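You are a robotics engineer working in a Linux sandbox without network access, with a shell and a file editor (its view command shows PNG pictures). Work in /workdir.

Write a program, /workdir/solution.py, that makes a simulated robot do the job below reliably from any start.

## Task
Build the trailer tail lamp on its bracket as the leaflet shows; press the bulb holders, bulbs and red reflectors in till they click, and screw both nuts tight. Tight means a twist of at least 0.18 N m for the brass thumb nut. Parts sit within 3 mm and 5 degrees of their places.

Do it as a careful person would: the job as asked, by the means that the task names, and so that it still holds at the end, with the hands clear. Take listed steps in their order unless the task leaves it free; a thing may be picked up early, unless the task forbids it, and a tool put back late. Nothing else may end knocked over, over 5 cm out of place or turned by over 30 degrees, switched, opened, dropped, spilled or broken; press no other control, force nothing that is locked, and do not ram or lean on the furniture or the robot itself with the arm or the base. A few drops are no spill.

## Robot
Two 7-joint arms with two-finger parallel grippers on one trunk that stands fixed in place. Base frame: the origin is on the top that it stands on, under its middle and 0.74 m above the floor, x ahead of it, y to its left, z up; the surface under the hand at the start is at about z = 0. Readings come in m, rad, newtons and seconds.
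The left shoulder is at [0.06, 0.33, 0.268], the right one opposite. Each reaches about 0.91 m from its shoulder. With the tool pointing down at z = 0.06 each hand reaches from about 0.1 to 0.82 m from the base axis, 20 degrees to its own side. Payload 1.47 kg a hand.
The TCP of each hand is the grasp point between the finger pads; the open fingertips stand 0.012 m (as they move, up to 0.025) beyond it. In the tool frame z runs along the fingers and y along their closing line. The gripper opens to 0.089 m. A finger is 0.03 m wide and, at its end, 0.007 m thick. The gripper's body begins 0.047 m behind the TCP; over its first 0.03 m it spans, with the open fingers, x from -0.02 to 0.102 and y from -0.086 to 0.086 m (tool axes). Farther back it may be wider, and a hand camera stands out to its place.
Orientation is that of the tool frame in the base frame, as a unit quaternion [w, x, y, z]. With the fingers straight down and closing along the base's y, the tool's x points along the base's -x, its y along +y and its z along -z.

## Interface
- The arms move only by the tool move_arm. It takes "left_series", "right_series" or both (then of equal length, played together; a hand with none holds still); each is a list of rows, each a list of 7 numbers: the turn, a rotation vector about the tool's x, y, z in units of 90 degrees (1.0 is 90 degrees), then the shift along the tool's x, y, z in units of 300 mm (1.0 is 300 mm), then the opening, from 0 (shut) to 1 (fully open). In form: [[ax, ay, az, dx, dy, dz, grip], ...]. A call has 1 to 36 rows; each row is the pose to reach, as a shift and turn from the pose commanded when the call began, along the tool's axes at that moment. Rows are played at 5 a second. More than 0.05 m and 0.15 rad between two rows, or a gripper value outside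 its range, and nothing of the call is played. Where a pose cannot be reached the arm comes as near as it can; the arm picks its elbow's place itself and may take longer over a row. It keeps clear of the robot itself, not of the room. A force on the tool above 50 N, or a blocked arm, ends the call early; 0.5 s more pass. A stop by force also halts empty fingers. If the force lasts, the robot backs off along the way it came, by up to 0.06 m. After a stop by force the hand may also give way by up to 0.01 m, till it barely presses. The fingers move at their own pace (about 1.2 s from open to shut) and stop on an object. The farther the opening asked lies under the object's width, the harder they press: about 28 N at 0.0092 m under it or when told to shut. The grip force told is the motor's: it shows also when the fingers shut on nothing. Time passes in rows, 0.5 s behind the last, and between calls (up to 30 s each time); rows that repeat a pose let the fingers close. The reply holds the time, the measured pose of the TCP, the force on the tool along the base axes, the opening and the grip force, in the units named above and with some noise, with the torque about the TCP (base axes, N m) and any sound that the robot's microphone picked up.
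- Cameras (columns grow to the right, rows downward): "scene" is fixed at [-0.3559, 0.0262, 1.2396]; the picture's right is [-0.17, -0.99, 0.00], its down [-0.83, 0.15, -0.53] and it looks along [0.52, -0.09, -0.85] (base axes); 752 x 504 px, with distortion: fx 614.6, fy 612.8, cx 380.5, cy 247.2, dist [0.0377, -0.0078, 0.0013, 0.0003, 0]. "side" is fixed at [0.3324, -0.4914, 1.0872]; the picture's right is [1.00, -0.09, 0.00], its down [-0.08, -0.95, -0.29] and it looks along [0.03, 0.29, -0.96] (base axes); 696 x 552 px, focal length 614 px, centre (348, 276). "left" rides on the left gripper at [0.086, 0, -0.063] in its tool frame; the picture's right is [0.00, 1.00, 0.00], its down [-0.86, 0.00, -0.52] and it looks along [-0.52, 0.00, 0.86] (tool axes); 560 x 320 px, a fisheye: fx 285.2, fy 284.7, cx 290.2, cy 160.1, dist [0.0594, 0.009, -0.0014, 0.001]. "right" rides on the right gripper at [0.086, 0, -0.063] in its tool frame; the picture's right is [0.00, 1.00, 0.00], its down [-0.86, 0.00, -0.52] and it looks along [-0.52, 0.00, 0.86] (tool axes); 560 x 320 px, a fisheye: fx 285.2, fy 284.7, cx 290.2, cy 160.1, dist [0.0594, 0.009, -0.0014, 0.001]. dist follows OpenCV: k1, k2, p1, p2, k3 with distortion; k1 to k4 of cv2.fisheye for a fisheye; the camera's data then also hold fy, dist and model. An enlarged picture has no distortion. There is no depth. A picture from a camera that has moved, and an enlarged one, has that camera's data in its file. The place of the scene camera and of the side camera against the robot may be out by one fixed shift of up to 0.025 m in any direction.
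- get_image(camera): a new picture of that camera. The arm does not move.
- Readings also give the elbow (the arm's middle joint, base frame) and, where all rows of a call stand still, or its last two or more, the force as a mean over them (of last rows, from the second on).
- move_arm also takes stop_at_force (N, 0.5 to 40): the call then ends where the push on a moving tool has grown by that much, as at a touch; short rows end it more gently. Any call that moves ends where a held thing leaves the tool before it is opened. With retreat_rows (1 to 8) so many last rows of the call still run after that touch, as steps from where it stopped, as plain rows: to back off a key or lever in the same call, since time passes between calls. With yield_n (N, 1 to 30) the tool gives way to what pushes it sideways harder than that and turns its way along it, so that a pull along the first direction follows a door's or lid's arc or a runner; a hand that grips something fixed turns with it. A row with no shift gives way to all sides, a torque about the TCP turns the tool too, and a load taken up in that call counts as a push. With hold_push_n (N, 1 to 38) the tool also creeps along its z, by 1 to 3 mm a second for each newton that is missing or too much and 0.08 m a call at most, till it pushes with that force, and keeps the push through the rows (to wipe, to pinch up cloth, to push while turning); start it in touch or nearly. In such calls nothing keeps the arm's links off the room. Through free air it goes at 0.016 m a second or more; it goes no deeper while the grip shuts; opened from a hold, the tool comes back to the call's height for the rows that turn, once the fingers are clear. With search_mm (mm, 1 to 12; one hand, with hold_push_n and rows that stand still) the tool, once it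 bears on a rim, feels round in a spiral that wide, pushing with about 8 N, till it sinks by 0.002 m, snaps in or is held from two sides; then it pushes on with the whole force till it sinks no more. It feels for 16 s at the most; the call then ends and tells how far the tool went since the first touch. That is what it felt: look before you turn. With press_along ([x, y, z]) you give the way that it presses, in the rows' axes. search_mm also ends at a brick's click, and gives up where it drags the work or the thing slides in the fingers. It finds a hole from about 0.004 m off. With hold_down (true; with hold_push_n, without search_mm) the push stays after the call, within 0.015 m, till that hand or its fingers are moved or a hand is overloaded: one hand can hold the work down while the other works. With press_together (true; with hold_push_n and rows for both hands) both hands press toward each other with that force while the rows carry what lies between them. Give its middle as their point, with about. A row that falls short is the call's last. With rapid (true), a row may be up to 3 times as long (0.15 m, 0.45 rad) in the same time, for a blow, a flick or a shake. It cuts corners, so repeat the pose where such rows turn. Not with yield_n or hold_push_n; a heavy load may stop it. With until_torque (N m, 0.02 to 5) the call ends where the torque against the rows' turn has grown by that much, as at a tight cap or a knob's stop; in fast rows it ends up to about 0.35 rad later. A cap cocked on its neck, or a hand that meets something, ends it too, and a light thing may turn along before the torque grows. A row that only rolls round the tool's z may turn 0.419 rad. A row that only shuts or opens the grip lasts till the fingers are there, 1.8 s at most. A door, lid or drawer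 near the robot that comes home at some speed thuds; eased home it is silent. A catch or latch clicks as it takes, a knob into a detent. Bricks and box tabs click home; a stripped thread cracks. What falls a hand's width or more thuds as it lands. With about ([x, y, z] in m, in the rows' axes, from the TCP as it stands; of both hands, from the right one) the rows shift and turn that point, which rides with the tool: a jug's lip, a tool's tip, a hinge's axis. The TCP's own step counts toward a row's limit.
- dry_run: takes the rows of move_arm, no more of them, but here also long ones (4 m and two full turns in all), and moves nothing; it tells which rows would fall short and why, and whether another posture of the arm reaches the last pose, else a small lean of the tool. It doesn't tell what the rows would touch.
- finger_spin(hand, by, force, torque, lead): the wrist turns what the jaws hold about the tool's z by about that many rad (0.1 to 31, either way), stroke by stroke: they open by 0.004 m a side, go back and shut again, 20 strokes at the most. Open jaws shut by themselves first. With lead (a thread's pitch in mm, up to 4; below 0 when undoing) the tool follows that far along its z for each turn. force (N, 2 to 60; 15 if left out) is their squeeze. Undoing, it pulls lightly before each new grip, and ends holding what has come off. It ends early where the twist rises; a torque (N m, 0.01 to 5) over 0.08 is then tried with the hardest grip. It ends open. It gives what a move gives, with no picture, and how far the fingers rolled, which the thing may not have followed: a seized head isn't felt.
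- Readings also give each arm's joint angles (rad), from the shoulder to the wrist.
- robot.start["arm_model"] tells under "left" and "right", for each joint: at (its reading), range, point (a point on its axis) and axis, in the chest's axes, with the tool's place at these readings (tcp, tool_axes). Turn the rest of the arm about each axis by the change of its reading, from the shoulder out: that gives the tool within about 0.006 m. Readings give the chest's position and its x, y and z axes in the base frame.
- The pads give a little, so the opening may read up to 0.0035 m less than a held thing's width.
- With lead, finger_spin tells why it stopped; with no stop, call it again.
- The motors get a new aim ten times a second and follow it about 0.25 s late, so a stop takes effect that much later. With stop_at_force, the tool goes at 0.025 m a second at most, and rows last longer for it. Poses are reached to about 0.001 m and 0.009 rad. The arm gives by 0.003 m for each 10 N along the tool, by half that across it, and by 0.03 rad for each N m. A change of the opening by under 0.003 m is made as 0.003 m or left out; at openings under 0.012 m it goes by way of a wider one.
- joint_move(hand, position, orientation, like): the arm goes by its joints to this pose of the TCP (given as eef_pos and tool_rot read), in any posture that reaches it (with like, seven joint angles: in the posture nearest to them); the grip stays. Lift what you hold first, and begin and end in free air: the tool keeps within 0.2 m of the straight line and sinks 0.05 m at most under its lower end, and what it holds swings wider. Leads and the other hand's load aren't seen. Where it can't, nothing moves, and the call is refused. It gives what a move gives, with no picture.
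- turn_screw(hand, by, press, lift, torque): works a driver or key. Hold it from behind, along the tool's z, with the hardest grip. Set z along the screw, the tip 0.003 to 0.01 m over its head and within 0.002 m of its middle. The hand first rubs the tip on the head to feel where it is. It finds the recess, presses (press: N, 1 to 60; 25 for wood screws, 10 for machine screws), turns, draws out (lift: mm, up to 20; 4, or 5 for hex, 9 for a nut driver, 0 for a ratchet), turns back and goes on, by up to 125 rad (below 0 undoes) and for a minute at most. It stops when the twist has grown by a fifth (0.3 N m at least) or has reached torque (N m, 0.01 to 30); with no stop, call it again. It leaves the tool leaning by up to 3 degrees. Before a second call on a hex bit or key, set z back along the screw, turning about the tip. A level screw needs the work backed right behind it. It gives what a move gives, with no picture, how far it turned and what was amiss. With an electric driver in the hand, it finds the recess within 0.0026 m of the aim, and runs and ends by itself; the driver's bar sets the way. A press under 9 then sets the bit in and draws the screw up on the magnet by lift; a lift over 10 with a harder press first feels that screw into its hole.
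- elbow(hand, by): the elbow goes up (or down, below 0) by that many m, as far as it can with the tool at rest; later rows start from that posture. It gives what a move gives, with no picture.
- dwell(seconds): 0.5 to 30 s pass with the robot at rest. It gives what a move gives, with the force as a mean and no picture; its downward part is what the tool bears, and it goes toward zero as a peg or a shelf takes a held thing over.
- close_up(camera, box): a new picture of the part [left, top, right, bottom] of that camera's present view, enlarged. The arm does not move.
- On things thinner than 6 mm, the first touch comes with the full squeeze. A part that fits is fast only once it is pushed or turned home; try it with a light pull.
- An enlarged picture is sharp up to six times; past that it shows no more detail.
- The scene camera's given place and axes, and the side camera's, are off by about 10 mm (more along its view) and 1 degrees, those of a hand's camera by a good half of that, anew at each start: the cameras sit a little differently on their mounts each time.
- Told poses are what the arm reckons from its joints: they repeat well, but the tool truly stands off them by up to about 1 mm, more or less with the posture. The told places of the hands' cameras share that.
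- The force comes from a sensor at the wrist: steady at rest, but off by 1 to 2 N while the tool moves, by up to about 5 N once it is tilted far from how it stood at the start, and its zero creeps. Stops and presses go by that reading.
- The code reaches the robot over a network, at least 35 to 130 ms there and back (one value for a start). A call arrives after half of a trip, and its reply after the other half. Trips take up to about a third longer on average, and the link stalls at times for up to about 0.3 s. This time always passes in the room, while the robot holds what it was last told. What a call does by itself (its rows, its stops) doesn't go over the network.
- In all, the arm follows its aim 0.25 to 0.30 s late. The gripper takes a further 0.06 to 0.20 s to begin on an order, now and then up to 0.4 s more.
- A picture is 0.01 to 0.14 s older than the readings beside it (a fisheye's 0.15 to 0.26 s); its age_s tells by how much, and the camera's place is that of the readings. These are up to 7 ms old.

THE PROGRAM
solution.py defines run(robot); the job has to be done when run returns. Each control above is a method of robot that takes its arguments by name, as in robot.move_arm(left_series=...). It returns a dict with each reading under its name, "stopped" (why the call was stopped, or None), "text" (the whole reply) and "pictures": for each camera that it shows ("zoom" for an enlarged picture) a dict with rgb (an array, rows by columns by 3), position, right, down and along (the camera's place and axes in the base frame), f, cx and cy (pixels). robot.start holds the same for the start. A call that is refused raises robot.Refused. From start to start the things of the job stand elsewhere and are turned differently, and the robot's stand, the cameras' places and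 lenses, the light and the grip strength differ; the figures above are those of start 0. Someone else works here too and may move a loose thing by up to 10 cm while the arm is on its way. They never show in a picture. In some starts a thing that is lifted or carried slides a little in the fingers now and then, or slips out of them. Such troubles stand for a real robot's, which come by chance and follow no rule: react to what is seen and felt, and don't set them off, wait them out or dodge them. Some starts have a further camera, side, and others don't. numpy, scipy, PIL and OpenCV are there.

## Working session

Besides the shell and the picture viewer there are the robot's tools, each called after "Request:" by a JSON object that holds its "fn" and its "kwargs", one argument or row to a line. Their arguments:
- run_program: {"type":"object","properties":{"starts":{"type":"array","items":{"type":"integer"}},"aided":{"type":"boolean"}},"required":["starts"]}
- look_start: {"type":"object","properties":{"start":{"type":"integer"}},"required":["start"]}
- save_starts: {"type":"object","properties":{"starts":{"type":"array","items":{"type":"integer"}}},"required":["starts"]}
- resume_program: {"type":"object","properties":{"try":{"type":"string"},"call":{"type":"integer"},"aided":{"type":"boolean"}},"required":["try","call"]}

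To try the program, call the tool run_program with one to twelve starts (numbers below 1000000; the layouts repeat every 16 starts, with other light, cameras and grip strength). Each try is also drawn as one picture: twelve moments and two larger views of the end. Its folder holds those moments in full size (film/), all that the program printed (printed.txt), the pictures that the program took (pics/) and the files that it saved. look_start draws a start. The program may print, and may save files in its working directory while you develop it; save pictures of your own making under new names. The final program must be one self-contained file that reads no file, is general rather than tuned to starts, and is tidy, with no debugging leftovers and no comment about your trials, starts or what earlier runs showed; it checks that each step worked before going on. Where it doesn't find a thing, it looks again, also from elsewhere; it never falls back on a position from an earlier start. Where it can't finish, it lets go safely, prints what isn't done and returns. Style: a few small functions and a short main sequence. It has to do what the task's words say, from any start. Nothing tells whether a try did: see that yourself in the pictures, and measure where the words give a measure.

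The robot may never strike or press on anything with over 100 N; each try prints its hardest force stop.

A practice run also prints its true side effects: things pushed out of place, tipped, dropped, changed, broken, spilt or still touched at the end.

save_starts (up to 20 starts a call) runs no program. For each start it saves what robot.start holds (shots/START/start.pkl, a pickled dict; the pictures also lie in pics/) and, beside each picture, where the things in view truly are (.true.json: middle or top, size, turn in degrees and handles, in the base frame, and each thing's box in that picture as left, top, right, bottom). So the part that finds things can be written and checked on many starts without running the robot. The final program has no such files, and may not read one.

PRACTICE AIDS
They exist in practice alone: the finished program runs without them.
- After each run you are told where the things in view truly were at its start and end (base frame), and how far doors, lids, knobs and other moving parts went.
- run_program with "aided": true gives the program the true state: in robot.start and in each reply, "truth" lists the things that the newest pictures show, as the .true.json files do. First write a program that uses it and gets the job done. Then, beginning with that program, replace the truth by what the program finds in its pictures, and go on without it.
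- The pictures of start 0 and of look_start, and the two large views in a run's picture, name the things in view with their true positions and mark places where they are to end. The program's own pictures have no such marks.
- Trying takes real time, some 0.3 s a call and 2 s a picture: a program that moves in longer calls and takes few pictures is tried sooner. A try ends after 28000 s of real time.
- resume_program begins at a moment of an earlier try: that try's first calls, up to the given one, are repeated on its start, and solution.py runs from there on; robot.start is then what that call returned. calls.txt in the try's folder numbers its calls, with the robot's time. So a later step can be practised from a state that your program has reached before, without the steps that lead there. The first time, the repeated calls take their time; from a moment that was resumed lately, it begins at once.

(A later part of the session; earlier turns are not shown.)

```bash
cd /workdir && ls -la . src dev && wc -l src/* && cat dev/mk.sh
```

```text
.:
total 68
drwxr-xr-x  9 agent agent  4096 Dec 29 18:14 .
drwxr-xr-x 22 root  root   4096 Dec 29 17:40 ..
drwxr-xr-x  2 agent agent  4096 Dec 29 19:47 __pycache__
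drwxr-xr-x  2 agent agent  4096 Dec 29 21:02 dev
drwxr-xr-x  2 agent agent  4096 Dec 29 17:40 pics
drwxr-xr-x 28 agent agent  4096 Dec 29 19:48 runs
drwxr-xr-x 34 agent agent  4096 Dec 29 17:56 shots
-rw-r--r--  1 agent agent 28166 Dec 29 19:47 solution.py
drwxr-xr-x  2 agent agent  4096 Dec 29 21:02 src
drwxr-xr-x  3 agent agent  4096 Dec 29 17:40 start0

dev:
total 176
drwxr-xr-x 2 agent agent 4096 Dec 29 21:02 .
drwxr-xr-x 9 agent agent 4096 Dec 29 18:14 ..
-rw-r--r-- 1 agent agent 4510 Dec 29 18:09 ba.py
-rw-r--r-- 1 agent agent 3084 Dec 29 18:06 base0.py
-rw-r--r-- 1 agent agent 2501 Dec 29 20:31 data.py
-rw-r--r-- 1 agent agent 2686 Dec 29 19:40 devtools.py
-rw-r--r-- 1 agent agent 1765 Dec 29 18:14 e1.py
-rw-r--r-- 1 agent agent 1822 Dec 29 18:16 e2.py
-rw-r--r-- 1 agent agent 1516 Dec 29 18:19 e3.py
-rw-r--r-- 1 agent agent 1448 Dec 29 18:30 e4.py
-rw-r--r-- 1 agent agent 2383 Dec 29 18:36 e5.py
-rw-r--r-- 1 agent agent 1455 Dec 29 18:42 e6.py
-rw-r--r-- 1 agent agent 2705 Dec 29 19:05 e7.py
-rw-r--r-- 1 agent agent 1212 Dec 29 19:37 e8.py
-rw-r--r-- 1 agent agent 1398 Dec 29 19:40 e9.py
-rw-r--r-- 1 agent agent  353 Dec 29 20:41 ed.py
-rw-r--r-- 1 agent agent 5441 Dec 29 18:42 exp_common.py
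-rw-r--r-- 1 agent agent  200 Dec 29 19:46 lib.py
-rwxr-xr-x 1 agent agent   94 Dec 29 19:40 log.sh
-rwxr-xr-x 1 agent agent  178 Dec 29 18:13 mk.sh
-rw-r--r-- 1 agent agent 2102 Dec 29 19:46 mock.py
-rw-r--r-- 1 agent agent  520 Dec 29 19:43 sheet.py
-rw-r--r-- 1 agent agent 1100 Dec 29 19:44 t1.py
-rw-r--r-- 1 agent agent  457 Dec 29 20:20 t10.py
-rw-r--r-- 1 agent agent  553 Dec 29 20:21 t11.py
-rw-r--r-- 1 agent agent 2130 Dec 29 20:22 t12.py
-rw-r--r-- 1 agent agent  725 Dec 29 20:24 t13.py
-rw-r--r-- 1 agent agent 1163 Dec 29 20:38 t14.py
-rw-r--r-- 1 agent agent 1055 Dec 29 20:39 t15.py
-rw-r--r-- 1 agent agent 1259 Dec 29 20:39 t16.py
-rw-r--r-- 1 agent agent  679 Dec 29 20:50 t17.py
-rw-r--r-- 1 agent agent 1116 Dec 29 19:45 t2.py
-rw-r--r-- 1 agent agent 2637 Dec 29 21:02 t20.py
-rw-r--r-- 1 agent agent  380 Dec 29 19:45 t3.py
-rw-r--r-- 1 agent agent 1410 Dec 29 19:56 t4.py
-rw-r--r-- 1 agent agent 1644 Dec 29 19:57 t5.py
-rw-r--r-- 1 agent agent  515 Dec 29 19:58 t6.py
-rw-r--r-- 1 agent agent 2557 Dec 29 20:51 t7.py
-rw-r--r-- 1 agent agent 1338 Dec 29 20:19 t8.py
-rw-r--r-- 1 agent agent  459 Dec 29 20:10 t9.py
-rw-r--r-- 1 agent agent 1684 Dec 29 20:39 tune.py
-rw-r--r-- 1 agent agent 2693 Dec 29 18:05 util.py

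src:
total 96
drwxr-xr-x 2 agent agent  4096 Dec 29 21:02 .
drwxr-xr-x 9 agent agent  4096 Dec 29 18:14 ..
-rw-r--r-- 1 agent agent  5244 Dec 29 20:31 10_geometry.py
-rw-r--r-- 1 agent agent  5681 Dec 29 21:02 20_robot.py
-rw-r--r-- 1 agent agent 10674 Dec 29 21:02 30_motion.py
-rw-r--r-- 1 agent agent  7025 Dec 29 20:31 40_looking.py
-rw-r--r-- 1 agent agent 10376 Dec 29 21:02 50_shapes.py
-rw-r--r-- 1 agent agent  6980 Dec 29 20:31 60_seeing.py
-rw-r--r-- 1 agent agent 10195 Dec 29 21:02 70_world.py
-rw-r--r-- 1 agent agent  7206 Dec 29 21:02 80_planning.py
-rw-r--r-- 1 agent agent  7671 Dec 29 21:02 85_handling.py
-rw-r--r-- 1 agent agent  3417 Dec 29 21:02 89_main.py
  161 src/10_geometry.py
  100 src/20_robot.py
  208 src/30_motion.py
  118 src/40_looking.py
  220 src/50_shapes.py
  117 src/60_seeing.py
  193 src/70_world.py
  136 src/80_planning.py
  169 src/85_handling.py
   76 src/89_main.py
 1498 total
#!/bin/bash
# mk.sh exp.py : library + dev tools + experiment -> solution.py
cd /workdir; cat src/[0-8]*.py dev/devtools.py "$@" > solution.py; python3 -m py_compile solution.py
```

```bash
cd /workdir && cat src/0* src/10_geometry.py src/20_robot.py src/30_motion.py
```

```text
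import itertools
from dataclasses import dataclass, field
from functools import cached_property, lru_cache

import cv2
import numpy as np
from scipy.sparse.csgraph import dijkstra
from scipy.spatial.transform import Rotation

UP = np.array([0.0, 0.0, 1.0])
FULL_OPEN = 0.089


class Trouble(Exception):
    """A step did not work out."""


class Slipped(Trouble):
    """The held part has left the fingers."""


# ---------------------------------------------------------------- geometry

def unit(v):
    return v / (np.linalg.norm(v, axis=-1, keepdims=True) + 1e-12)


def turn(vector):
    return Rotation.from_rotvec(vector).as_matrix()


def turn_vector(matrix):
    return Rotation.from_matrix(matrix).as_rotvec()


def heading(v):
    return np.arctan2(v[1], v[0])


def level(yaw):
    return np.stack([np.cos(yaw), np.sin(yaw), 0.0 * yaw], -1)


def around(count):
    return np.arange(count) * 2 * np.pi / count


def grid(xs, ys, step, z=0.0):
    x, y = np.meshgrid(np.arange(xs[0], xs[1] + 1e-9, step), np.arange(ys[0], ys[1] + 1e-9, step))
    return np.c_[x.ravel(), y.ravel(), np.full(x.size, z)]


@dataclass
class Pose:
    """A frame: its origin p and its axes as the columns of R."""
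    p: np.ndarray
    R: np.ndarray = field(default_factory=lambda: np.eye(3))

    def __matmul__(self, other):
        if isinstance(other, Pose):
            return Pose(self @ other.p, self.R @ other.R)
        return np.asarray(other) @ self.R.T + self.p

    def inverse(self):
        return Pose(-self.p @ self.R, self.R.T)

    def shifted(self, by):
        return Pose(self.p + by, self.R)

    def nudged(self, change):
        """Shifted by change[:3] and turned about its origin by change[3:], both in the parent's axes."""
        return Pose(self.p + change[:3], turn(change[3:]) @ self.R)

    def spun(self, angle):
        """Turned about its own z."""
        return Pose(self.p, self.R @ turn(UP * angle))

    @property
    def yaw(self):
        return heading(self.R[:, 0])

    @property
    def tilt(self):
        return np.arccos(np.clip(self.R[2, 2], -1.0, 1.0))


def upright(p, yaw=0.0):
    return Pose(np.array(p, float), turn(UP * yaw))


def downward(p, yaw, lean=0.0):
    """Tool pose with its camera toward yaw; a lean above 0 points the fingers that way too."""
    return Pose(np.array(p, float), turn(UP * yaw) @ np.diag([1.0, -1.0, -1.0]) @ turn([0.0, lean, 0.0]))


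@dataclass
class Block:
    """An obstacle: a box of given half sizes, grown sideways by a radius."""
    pose: Pose
    half: tuple
    radius: float = 0.0

    def distance(self, points):
        d = np.abs((points - self.pose.p) @ self.pose.R) - self.half
        flat = np.maximum(d[..., :2], 0.0)
        side = np.hypot(flat[..., 0], flat[..., 1]) + np.minimum(d[..., :2].max(-1), 0.0) - self.radius
        return np.hypot(np.maximum(side, 0.0), np.maximum(d[..., 2], 0.0)) + np.minimum(np.maximum(side, d[..., 2]), 0.0)

    @cached_property
    def faces(self):
        """Outward normals of planes that enclose the block, and how far they lie from its middle."""
        normals = np.r_[level(around(24 if self.radius else 4)), [UP, -UP]]
        return normals @ self.pose.R.T, np.abs(normals) @ self.half + 0.99 * self.radius * (normals[:, 2] == 0)

    def hides(self, eye, points, margin=0.0):
        """Which points lie behind the block, grown by a margin, as seen from the eye."""
        normals, limits = self.faces
        rate = normals @ (points - eye).T + 1e-12
        reach = (limits + margin - normals @ (eye - self.pose.p))[:, None] / rate
        return np.where(rate < 0, reach, 0.0).max(0) < np.where(rate > 0, reach, 1.0).min(0, initial=1.0)


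def block(frame, xs, ys, zs, radius=0.0):
    span = np.array([xs, ys, zs], float)
    return Block(frame @ Pose(span.mean(1)), np.ptp(span, axis=1) / 2, radius)


def post(p, radius, height):
    return block(upright(p), (0, 0), (0, 0), (0, height), radius)


def gap(balls, blocks):
    """Least distance from each set of balls (..., n, [x y z r]) to the blocks, 0.1 m at most."""
    least = np.full(balls.shape[:-2], 0.1)
    for b in blocks:
        near = np.abs(balls[..., :3] - b.pose.p).max(-1) - balls[..., 3] < np.linalg.norm(b.half) + b.radius + 0.1
        if near.any():
            d = np.full(near.shape, 0.1)
            d[near] = b.distance(balls[near][:, :3]) - balls[near][:, 3]
            least = np.minimum(least, d.min(-1))
    return least


def ball_gap(balls, others):
    """Least distance from each set of balls to another set (one for all, or one each)."""
    d = np.linalg.norm(balls[..., :, None, :3] - others[..., None, :, :3], axis=-1)
    return (d - balls[..., :, None, 3] - others[..., None, :, 3]).min((-1, -2))


def ball_row(a, b, radius, count):
    return [[*p, radius] for p in np.linspace(a, b, count)]


def balls_hide(balls, eye, points):
    """Which points lie behind any of the balls, as seen from the eye."""
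    centres, sight = balls[:, :3] - eye, points - eye
    ranges = np.linalg.norm(centres, axis=1)
    behind = np.linalg.norm(sight, axis=1, keepdims=True) > ranges - balls[:, 3]
    return ((unit(sight) @ centres.T > np.sqrt(np.maximum(ranges ** 2 - balls[:, 3] ** 2, 0.0))) & behind).any(1)


# ---------------------------------------------------------------- the robot's shape and kinematics

def tip_reach(opening):
    """How far the fingertips stand beyond the TCP."""
    return np.sqrt(0.055 ** 2 - (0.0355 - (FULL_OPEN - opening) / 2) ** 2) - 0.030


def hand_balls(opening):
    """The gripper, its camera and the wrist as balls in the tool frame."""
    tip, half, k = tip_reach(opening), opening / 2, opening / FULL_OPEN
    balls = [[0.088, 0, -0.075, 0.022], [0.055, 0, -0.11, 0.014], [-0.04, 0, -0.1, 0.024]]
    balls += ball_row([0, -0.028, -0.07], [0, 0.028, -0.07], 0.026, 3)
    balls += ball_row([0, -0.02, -0.11], [0, 0.02, -0.11], 0.034, 2)
    balls += ball_row([0, 0, -0.15], [0, 0, -0.255], 0.046, 4)
    for s in (-1, 1):
        balls += ball_row([-0.0115, s * (half + 0.0035), tip - 0.0035], [0.0115, s * (half + 0.0035), tip - 0.0035], 0.0038, 5)
        for back in (0.016, 0.028, 0.04):
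            balls += ball_row([-0.009, s * (half + 0.0065), tip - back], [0.009, s * (half + 0.0065), tip - back], 0.0072, 3)
        balls += ball_row([0, s * (half + 0.011), tip - 0.046], [0, s * (0.048 + 0.03 * k), -0.036 - 0.031 * k], 0.011, 3)
    return np.array(balls)


def robot_blocks():
    """The parts of the robot that stand still: the mast and the feet of the arms."""
    origin = upright([0, 0, 0])
    blocks = [post([0, 0, 0], 0.05, 0.085), block(origin, (-0.115, 0.075), (-0.035, 0.035), (0.085, 0.11)),
              block(Pose(np.array([0, 0, 0.11]), turn([0, -0.272, 0])), (0, 0), (0, 0), (0, 0.65), 0.02),
              block(origin, (-0.2, -0.06), (-0.09, 0.09), (0.74, 0.92))]
    for y in (-0.33, 0.33):
        blocks += [post([0.06, y, 0], 0.064, 0.012), post([0.06, y, 0], 0.047, 0.2),
                   block(upright([0.06, y, 0]), (-0.085, 0), (-0.025, 0.025), (0.015, 0.055))]
    return blocks


class Chain:
    """Kinematics of one arm, for many postures at once."""

    def __init__(self, model, chest):
        self.at, (self.low, self.high) = np.array(model["at"]), np.array(model["range"]).T
        self.points, self.axes = np.array(model["point"]) + chest, unit(np.array(model["axis"]))
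        self.tool = Pose(np.array(model["tcp"]) + chest, Rotation.from_matrix(np.array(model["tool_axes"]).T).as_matrix())
        self.shoulder, self.sense = self.points[0], np.sign(self.axes[0, 2])
        shoulder, _, upper, elbow, wrist = self.points[:5]
        fore = wrist + self.axes[4] * ((elbow - wrist) @ self.axes[4])
        self.links = [(0, ball_row(shoulder - 0.03 * self.axes[1], shoulder + 0.03 * self.axes[1], 0.062, 2)),
                      (1, ball_row(shoulder * 0.7 + upper * 0.3, upper * 0.8 + shoulder * 0.2, 0.062, 3)),
                      (2, [[*elbow, 0.08]]),
                      (3, ball_row(fore * 0.8 + wrist * 0.2, fore * 0.2 + wrist * 0.8, 0.056, 4)),
                      (4, [[*wrist, 0.058]])]

    def motions(self, q):
        """How each link has moved from the model's posture: turns (n, 7, 3, 3) and shifts (n, 7, 3)."""
        R, t, turns, shifts = np.eye(3), np.zeros(3), [], []
        for point, axis, angle in zip(self.points, self.axes, (q - self.at).T):
            step = turn(angle[:, None] * axis)
            t = t + (R @ (point - step @ point)[..., None])[..., 0]
            R = R @ step
            turns.append(R)
            shifts.append(t)
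        return np.stack(turns, 1), np.stack(shifts, 1)

    def poses(self, q):
        turns, shifts = self.motions(q)
        return [Pose(t, R) @ self.tool for R, t in zip(turns[:, 6], shifts[:, 6])]

    def balls(self, q, carried):
        """The arm's balls, followed by those given in the tool frame, for each posture."""
        R, t = self.motions(q)
        groups = self.links + [(6, np.c_[self.tool @ carried[:, :3], carried[:, 3]])]
        link = np.concatenate([[k] * len(b) for k, b in groups])
        rest = np.concatenate([b for _, b in groups])
        centres = np.einsum("nkij,kj->nki", R[:, link], rest[:, :3]) + t[:, link]
        return np.concatenate([centres, np.broadcast_to(rest[:, 3:], centres.shape[:2] + (1,))], -1)

    def solve(self, poses, q):
        """Postures for the tool poses, from the guesses q and with their third joint kept; and which are true."""
        p, R, q = np.array([a.p for a in poses]), np.array([a.R for a in poses]), np.array(q, float)
        for _ in range(30):
            turns, shifts = self.motions(q)
            tcp = turns[:, 6] @ self.tool.p + shifts[:, 6]
            miss = np.c_[p - tcp, 0.3 * turn_vector(R @ (turns[:, 6] @ self.tool.R).transpose(0, 2, 1))]
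            axes = np.einsum("nkij,kj->nki", turns, self.axes)
            points = np.einsum("nkij,kj->nki", turns, self.points) + shifts
            J = np.concatenate([np.cross(axes, tcp[:, None] - points), 0.3 * axes], -1)
            J[:, 2] = 0.0
            step = (J @ np.linalg.solve(J.transpose(0, 2, 1) @ J + 1e-4 * np.eye(6), miss[..., None]))[..., 0]
            if np.abs(step).max() < 1e-5:
                break
            q += step / np.maximum(1.0, np.abs(step).max(1, keepdims=True) / 0.5)
            q[:, 6] = (q[:, 6] + np.pi) % (2 * np.pi) - np.pi
            q[:, :6] = np.clip(q[:, :6], self.low[:6] + 0.06, self.high[:6] - 0.06)
        return q, (np.linalg.norm(miss, axis=1) < 5e-4) & (np.abs(q[:, 6]) < self.high[6] - 0.12)

    def guess(self, pose, swivel):
        """A rough elbow-up posture for a tool pose."""
        bearing = heading(pose.p - 0.2 * pose.R[:, 2] - self.shoulder)
        roll = (bearing - pose.yaw + np.pi) % (2 * np.pi) - np.pi
        return [self.sense * bearing - 0.7 * swivel, -0.1, swivel, 2.0, 0.0, 1.1, self.sense * roll]


# ---------------------------------------------------------------- moving the arms

JOINT_WEIGHTS = np.array([1.0, 1.0, 1.0, 1.0, 0.7, 0.7, 0.35])
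ON_THE_WAY = np.array([0.015, 0.004, 0.05])  # room kept from things, from the robot and from the table


class Cell:
    """The robot, its newest readings and what is known to stand around it."""

    def __init__(self, robot):
        self.robot, self.reading, self.random = robot, robot.start, np.random.default_rng(0)
        self.own, self.keep_out, self.lamp, self.parts, self.hunches, self.clicks = robot_blocks(), {}, None, [], [], 0
        self.arms = [Arm(self, "left"), Arm(self, "right")]

    def call(self, control, **arguments):
        reply = getattr(self.robot, control)(**arguments)
        if "left_eef_pos" in reply:
            self.reading = reply
        self.clicks += any(line.startswith("heard") and ("snap" in line or "click" in line) for line in reply["text"].splitlines())
        return reply

    def blocks(self, but=()):
        """The blocks of all things whose places are known."""
        return [b for part in self.parts if part.pose and part not in but for b in part.kind.shape.blocks(part.pose)]


class Arm:
    """One arm. Once it has a rest posture, it waits there whenever the other arm works."""

    def __init__(self, cell, name):
        self.cell, self.name, start = cell, name, cell.robot.start
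        self.chain = Chain(start["arm_model"][name], np.array(start["chest position"]))
        self.camera_error, self.asked, self.aim = Pose(np.zeros(3)), FULL_OPEN, self.pose
        self.load, self.in_hand, self.rest, self.resting = None, None, None, False

    def read(self, what):
        return np.array(self.cell.reading[f"{self.name}_{what}"])

    @property
    def other(self):
        return self.cell.arms[self.name == "left"]

    @property
    def pose(self):
        return Pose(self.read("eef_pos"), Rotation.from_quat(np.roll(self.read("tool_rot"), -1)).as_matrix())

    @property
    def opening(self):
        return float(np.clip(self.read("gripper_width"), 0.0, FULL_OPEN))

    @property
    def joints(self):
        return self.read("joint angles")

    @property
    def force(self):
        return self.read("mean force" if f"{self.name}_mean force" in self.cell.reading else "contact_force")

    def carried(self):
        """The balls of the hand and of what it holds, in the tool frame."""
        hand = hand_balls(self.opening)
        return hand if self.load is None else np.r_[hand, self.load.kind.shape.balls(self.in_hand)]

    def clearance(self, q, carried, but=()):
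        """For each posture, the room that is left to the things around, to the robot itself and to the table."""
        tcp = len(self.chain.balls(q[:1], carried)[0])
        balls = self.chain.balls(q, np.r_[carried, np.zeros((1, 4))])
        balls, tcp = balls[:, :tcp], balls[:, tcp, :2]
        waiting = self.other.joints if self.other.rest is None else self.other.rest
        other = self.other.chain.balls(waiting[None], hand_balls(FULL_OPEN))[0]
        big = balls[0, :, 3] > 0.02
        robot = [gap(balls[:, 2:], self.cell.own), ball_gap(balls[:, big], other[other[:, 3] > 0.02]) - 0.048,
                 ball_gap(balls[:, 10:][:, big[10:]], balls[:, :4]) + 0.01]
        robot += [np.linalg.norm(tcp - arm.chain.shoulder[:2], axis=1) - 0.102 for arm in self.cell.arms]
        things = gap(balls, [*self.cell.blocks(but), *self.cell.keep_out.values()])
        return np.c_[things, np.min(robot, 0), (balls[..., 2] - balls[..., 3]).min(1)]

    def postures(self, poses, swivels=(0.0, 0.7, -0.7)):
        """The postures that reach the poses, and the number of the pose that each belongs to."""
        pairs = list(itertools.product(range(len(poses)), swivels))
        q, true = self.chain.solve([poses[k] for k, _ in pairs], [self.chain.guess(poses[k], s) for k, s in pairs])
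        return q[true], np.array([k for k, _ in pairs], int)[true]

    def effort(self, q):
        """How far the postures are from the present one, and how awkward they are."""
        return 0.1 * np.linalg.norm((q - self.joints) * JOINT_WEIGHTS, axis=1) + 0.2 * np.abs(q[:, 2]) + 0.05 * q[:, 4] ** 2

    def waypoints(self, ends):
        """Clear postures to pass through between two ends: above and near them, and scattered over the table."""
        random, foot = self.cell.random, self.chain.shoulder * [1, 1, 0]
        raised = [(pose.shifted(UP * z), q) for pose, q in zip(self.chain.poses(ends), ends) for z in (0.04, 0.08, 0.15, 0.25)]
        spots = [downward(foot + level(a) * r + UP * (0.11 + 0.4 * z ** 2), a + roll)
                 for a, r, z, roll in random.uniform([-2.6, 0.22, 0.0, -2.6], [2.6, 0.6, 1.0, 2.6], (120, 4))]
        q = np.r_[self.chain.solve(*zip(*raised))[0], self.postures(spots, (0.0,))[0],
                  np.repeat(ends, 40, 0) + random.normal(0, 0.2, (80, 7)) + [0, -0.1, 0, 0, 0, 0.1, 0]]
        q = q[((q > self.chain.low + 0.05) & (q < self.chain.high - 0.05)).all(1)]
        return q[(self.clearance(q, self.carried()) > ON_THE_WAY + 0.005).all(1)]

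    def route(self, goal, direct=True):
        """Postures that lead to the goal with nothing in between, or None. A load is kept low."""
        carried, nodes = self.carried(), np.array([self.joints, goal])
        ends = self.clearance(nodes, carried)

        def free(a, b):
            steps = np.linspace(nodes[a], nodes[b], 3 + int(np.abs(nodes[a] - nodes[b]) @ JOINT_WEIGHTS / 0.06))
            need = np.min([ON_THE_WAY] + [np.minimum(0.8 * ends[k], ends[k]) - 0.002 for k in (a, b) if k < 2], 0)
            return (self.clearance(steps, carried) > need).all()

        if direct and free(0, 1):
            return [goal]
        nodes = np.r_[nodes, self.waypoints(nodes)]
        height = np.array([pose.p[2] for pose in self.chain.poses(nodes)]) * (4.0 if self.load else 0.0)
        cost = (np.linalg.norm((nodes[:, None] - nodes) * JOINT_WEIGHTS, axis=2) + 0.3) * (1 + height[:, None] + height)
        cost[0, 1], checked = 0.0, set()
        for _ in range(250):
            before, way = dijkstra(cost, indices=0, return_predecessors=True)[1], [1]
            while way[0] > 0:
                way.insert(0, before[way[0]])
            if way[0] < 0:
                break
            for a, b in zip(way, way[1:]):
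                if (a, b) not in checked and not free(a, b):
                    cost[a, b] = cost[b, a] = 0.0
                    break
                checked.add((a, b))
            else:
                return list(nodes[way[1:]])
        return None

    def swing(self, goal):
        """Go by the joints to a posture, in legs on which the tool runs nearly straight."""
        path = np.array([pose.p for pose in self.chain.poses(np.linspace(self.joints, goal, 9))])
        if np.abs(path - np.linspace(path[0], path[-1], 9)).max() > 0.09 or path[:, 2].min() < path[[0, -1], 2].min() - 0.025:
            self.swing((self.joints + goal) / 2)
            return self.swing(goal)
        pose = self.chain.poses(goal[None])[0]
        reply = self.cell.call("joint_move", hand=self.name, position=pose.p.tolist(), like=goal.tolist(),
                               orientation=np.roll(Rotation.from_matrix(pose.R).as_quat(), 1).tolist())
        self.resting = False
        if self.heed(reply, pose)["stopped"]:
            raise Trouble(f"the {self.name} arm was stopped on its way")

    def travel(self, goal, tries=2):
        """Go to a posture round whatever is in the way; False where there is no way."""
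        if self.other.rest is not None and not self.other.resting:
            self.other.park()
        for attempt in range(tries):
            way = self.route(goal, direct=attempt == 0)
            try:
                for node in way or []:
                    self.swing(node)
            except self.cell.robot.Refused:
                continue
            if way:
                return True
        return False

    def park(self):
        if not self.travel(self.rest, tries=5):
            raise Trouble(f"the {self.name} arm finds no way out of the other's way")
        self.resting = True

    def choose_rest(self):
        """Settle on a raised posture to wait in, turned away from the other arm as far as there is room."""
        outward = np.sign(self.chain.shoulder[1]) * self.chain.sense
        q = np.array([[outward * a, -0.5, 0.0, 1.3, 0.0, 1.7, 0.0] for a in np.arange(-0.5, 0.6, 0.1)])
        free = np.logical_and.accumulate(self.clearance(q, self.carried())[:, 0] > 0.04)
        self.rest = q[max(free.sum() - 1, 0)]
        self.park()

    def heed(self, reply, goal):
        """Keep track of where the arm was sent, and notice when its load is gone."""
        self.aim = self.pose if reply["stopped"] or goal is None else goal
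        if self.load and (self.opening < self.load.kind.grip.width / 2 or "left the tool" in (reply["stopped"] or "")):
            raise Slipped(f"the {self.load} slipped out of the fingers")
        return reply

    def rows(self, goal, step):
        shift, spin = (goal.p - self.aim.p) @ self.aim.R, turn_vector(self.aim.R.T @ goal.R)
        count = int(min(32, max(np.linalg.norm(shift) / step, np.linalg.norm(spin) / 0.12))) + 1
        return [[*(spin * k / (np.pi / 2)), *(shift * k / 0.3), self.asked / FULL_OPEN] for k in np.arange(1, count + 1) / count]

    def move(self, goal, step=0.03, linger=0, **options):
        """Go straight to a pose, in rows of about the given length."""
        rows = self.rows(goal, step)
        reply = self.cell.call("move_arm", **{self.name + "_series": np.array(rows + rows[-1:] * linger).tolist()}, **options)
        return self.heed(reply, None if "hold_push_n" in options else goal)

    def home_in(self, goal):
        """Go straight to a pose and take out what the arm misses it by."""
        self.move(goal, 0.012)
        for _ in range(2):
            miss = np.r_[goal.p - self.pose.p, turn_vector(goal.R @ self.pose.R.T)]
            if np.linalg.norm(miss * [1, 1, 0.5, 0.05, 0.05, 0.1]) > 0.0004:
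                self.move(self.aim.nudged(miss))

    def feel(self, by, force=3.5, step=0.002):
        """Move slowly by a shift; True where the tool touched something on the way."""
        return bool(self.move(self.aim.shifted(by), step, stop_at_force=force)["stopped"])

    def can_move(self, goal):
        return "short" not in self.cell.call("dry_run", **{self.name + "_series": np.array(self.rows(goal, 0.02)).tolist()})["text"]

    def set_fingers(self, opening):
        self.asked = float(np.clip(opening, 0.0, FULL_OPEN))
        return self.move(self.aim, linger=1)

cat: 'src/0*': No such file or directory
```

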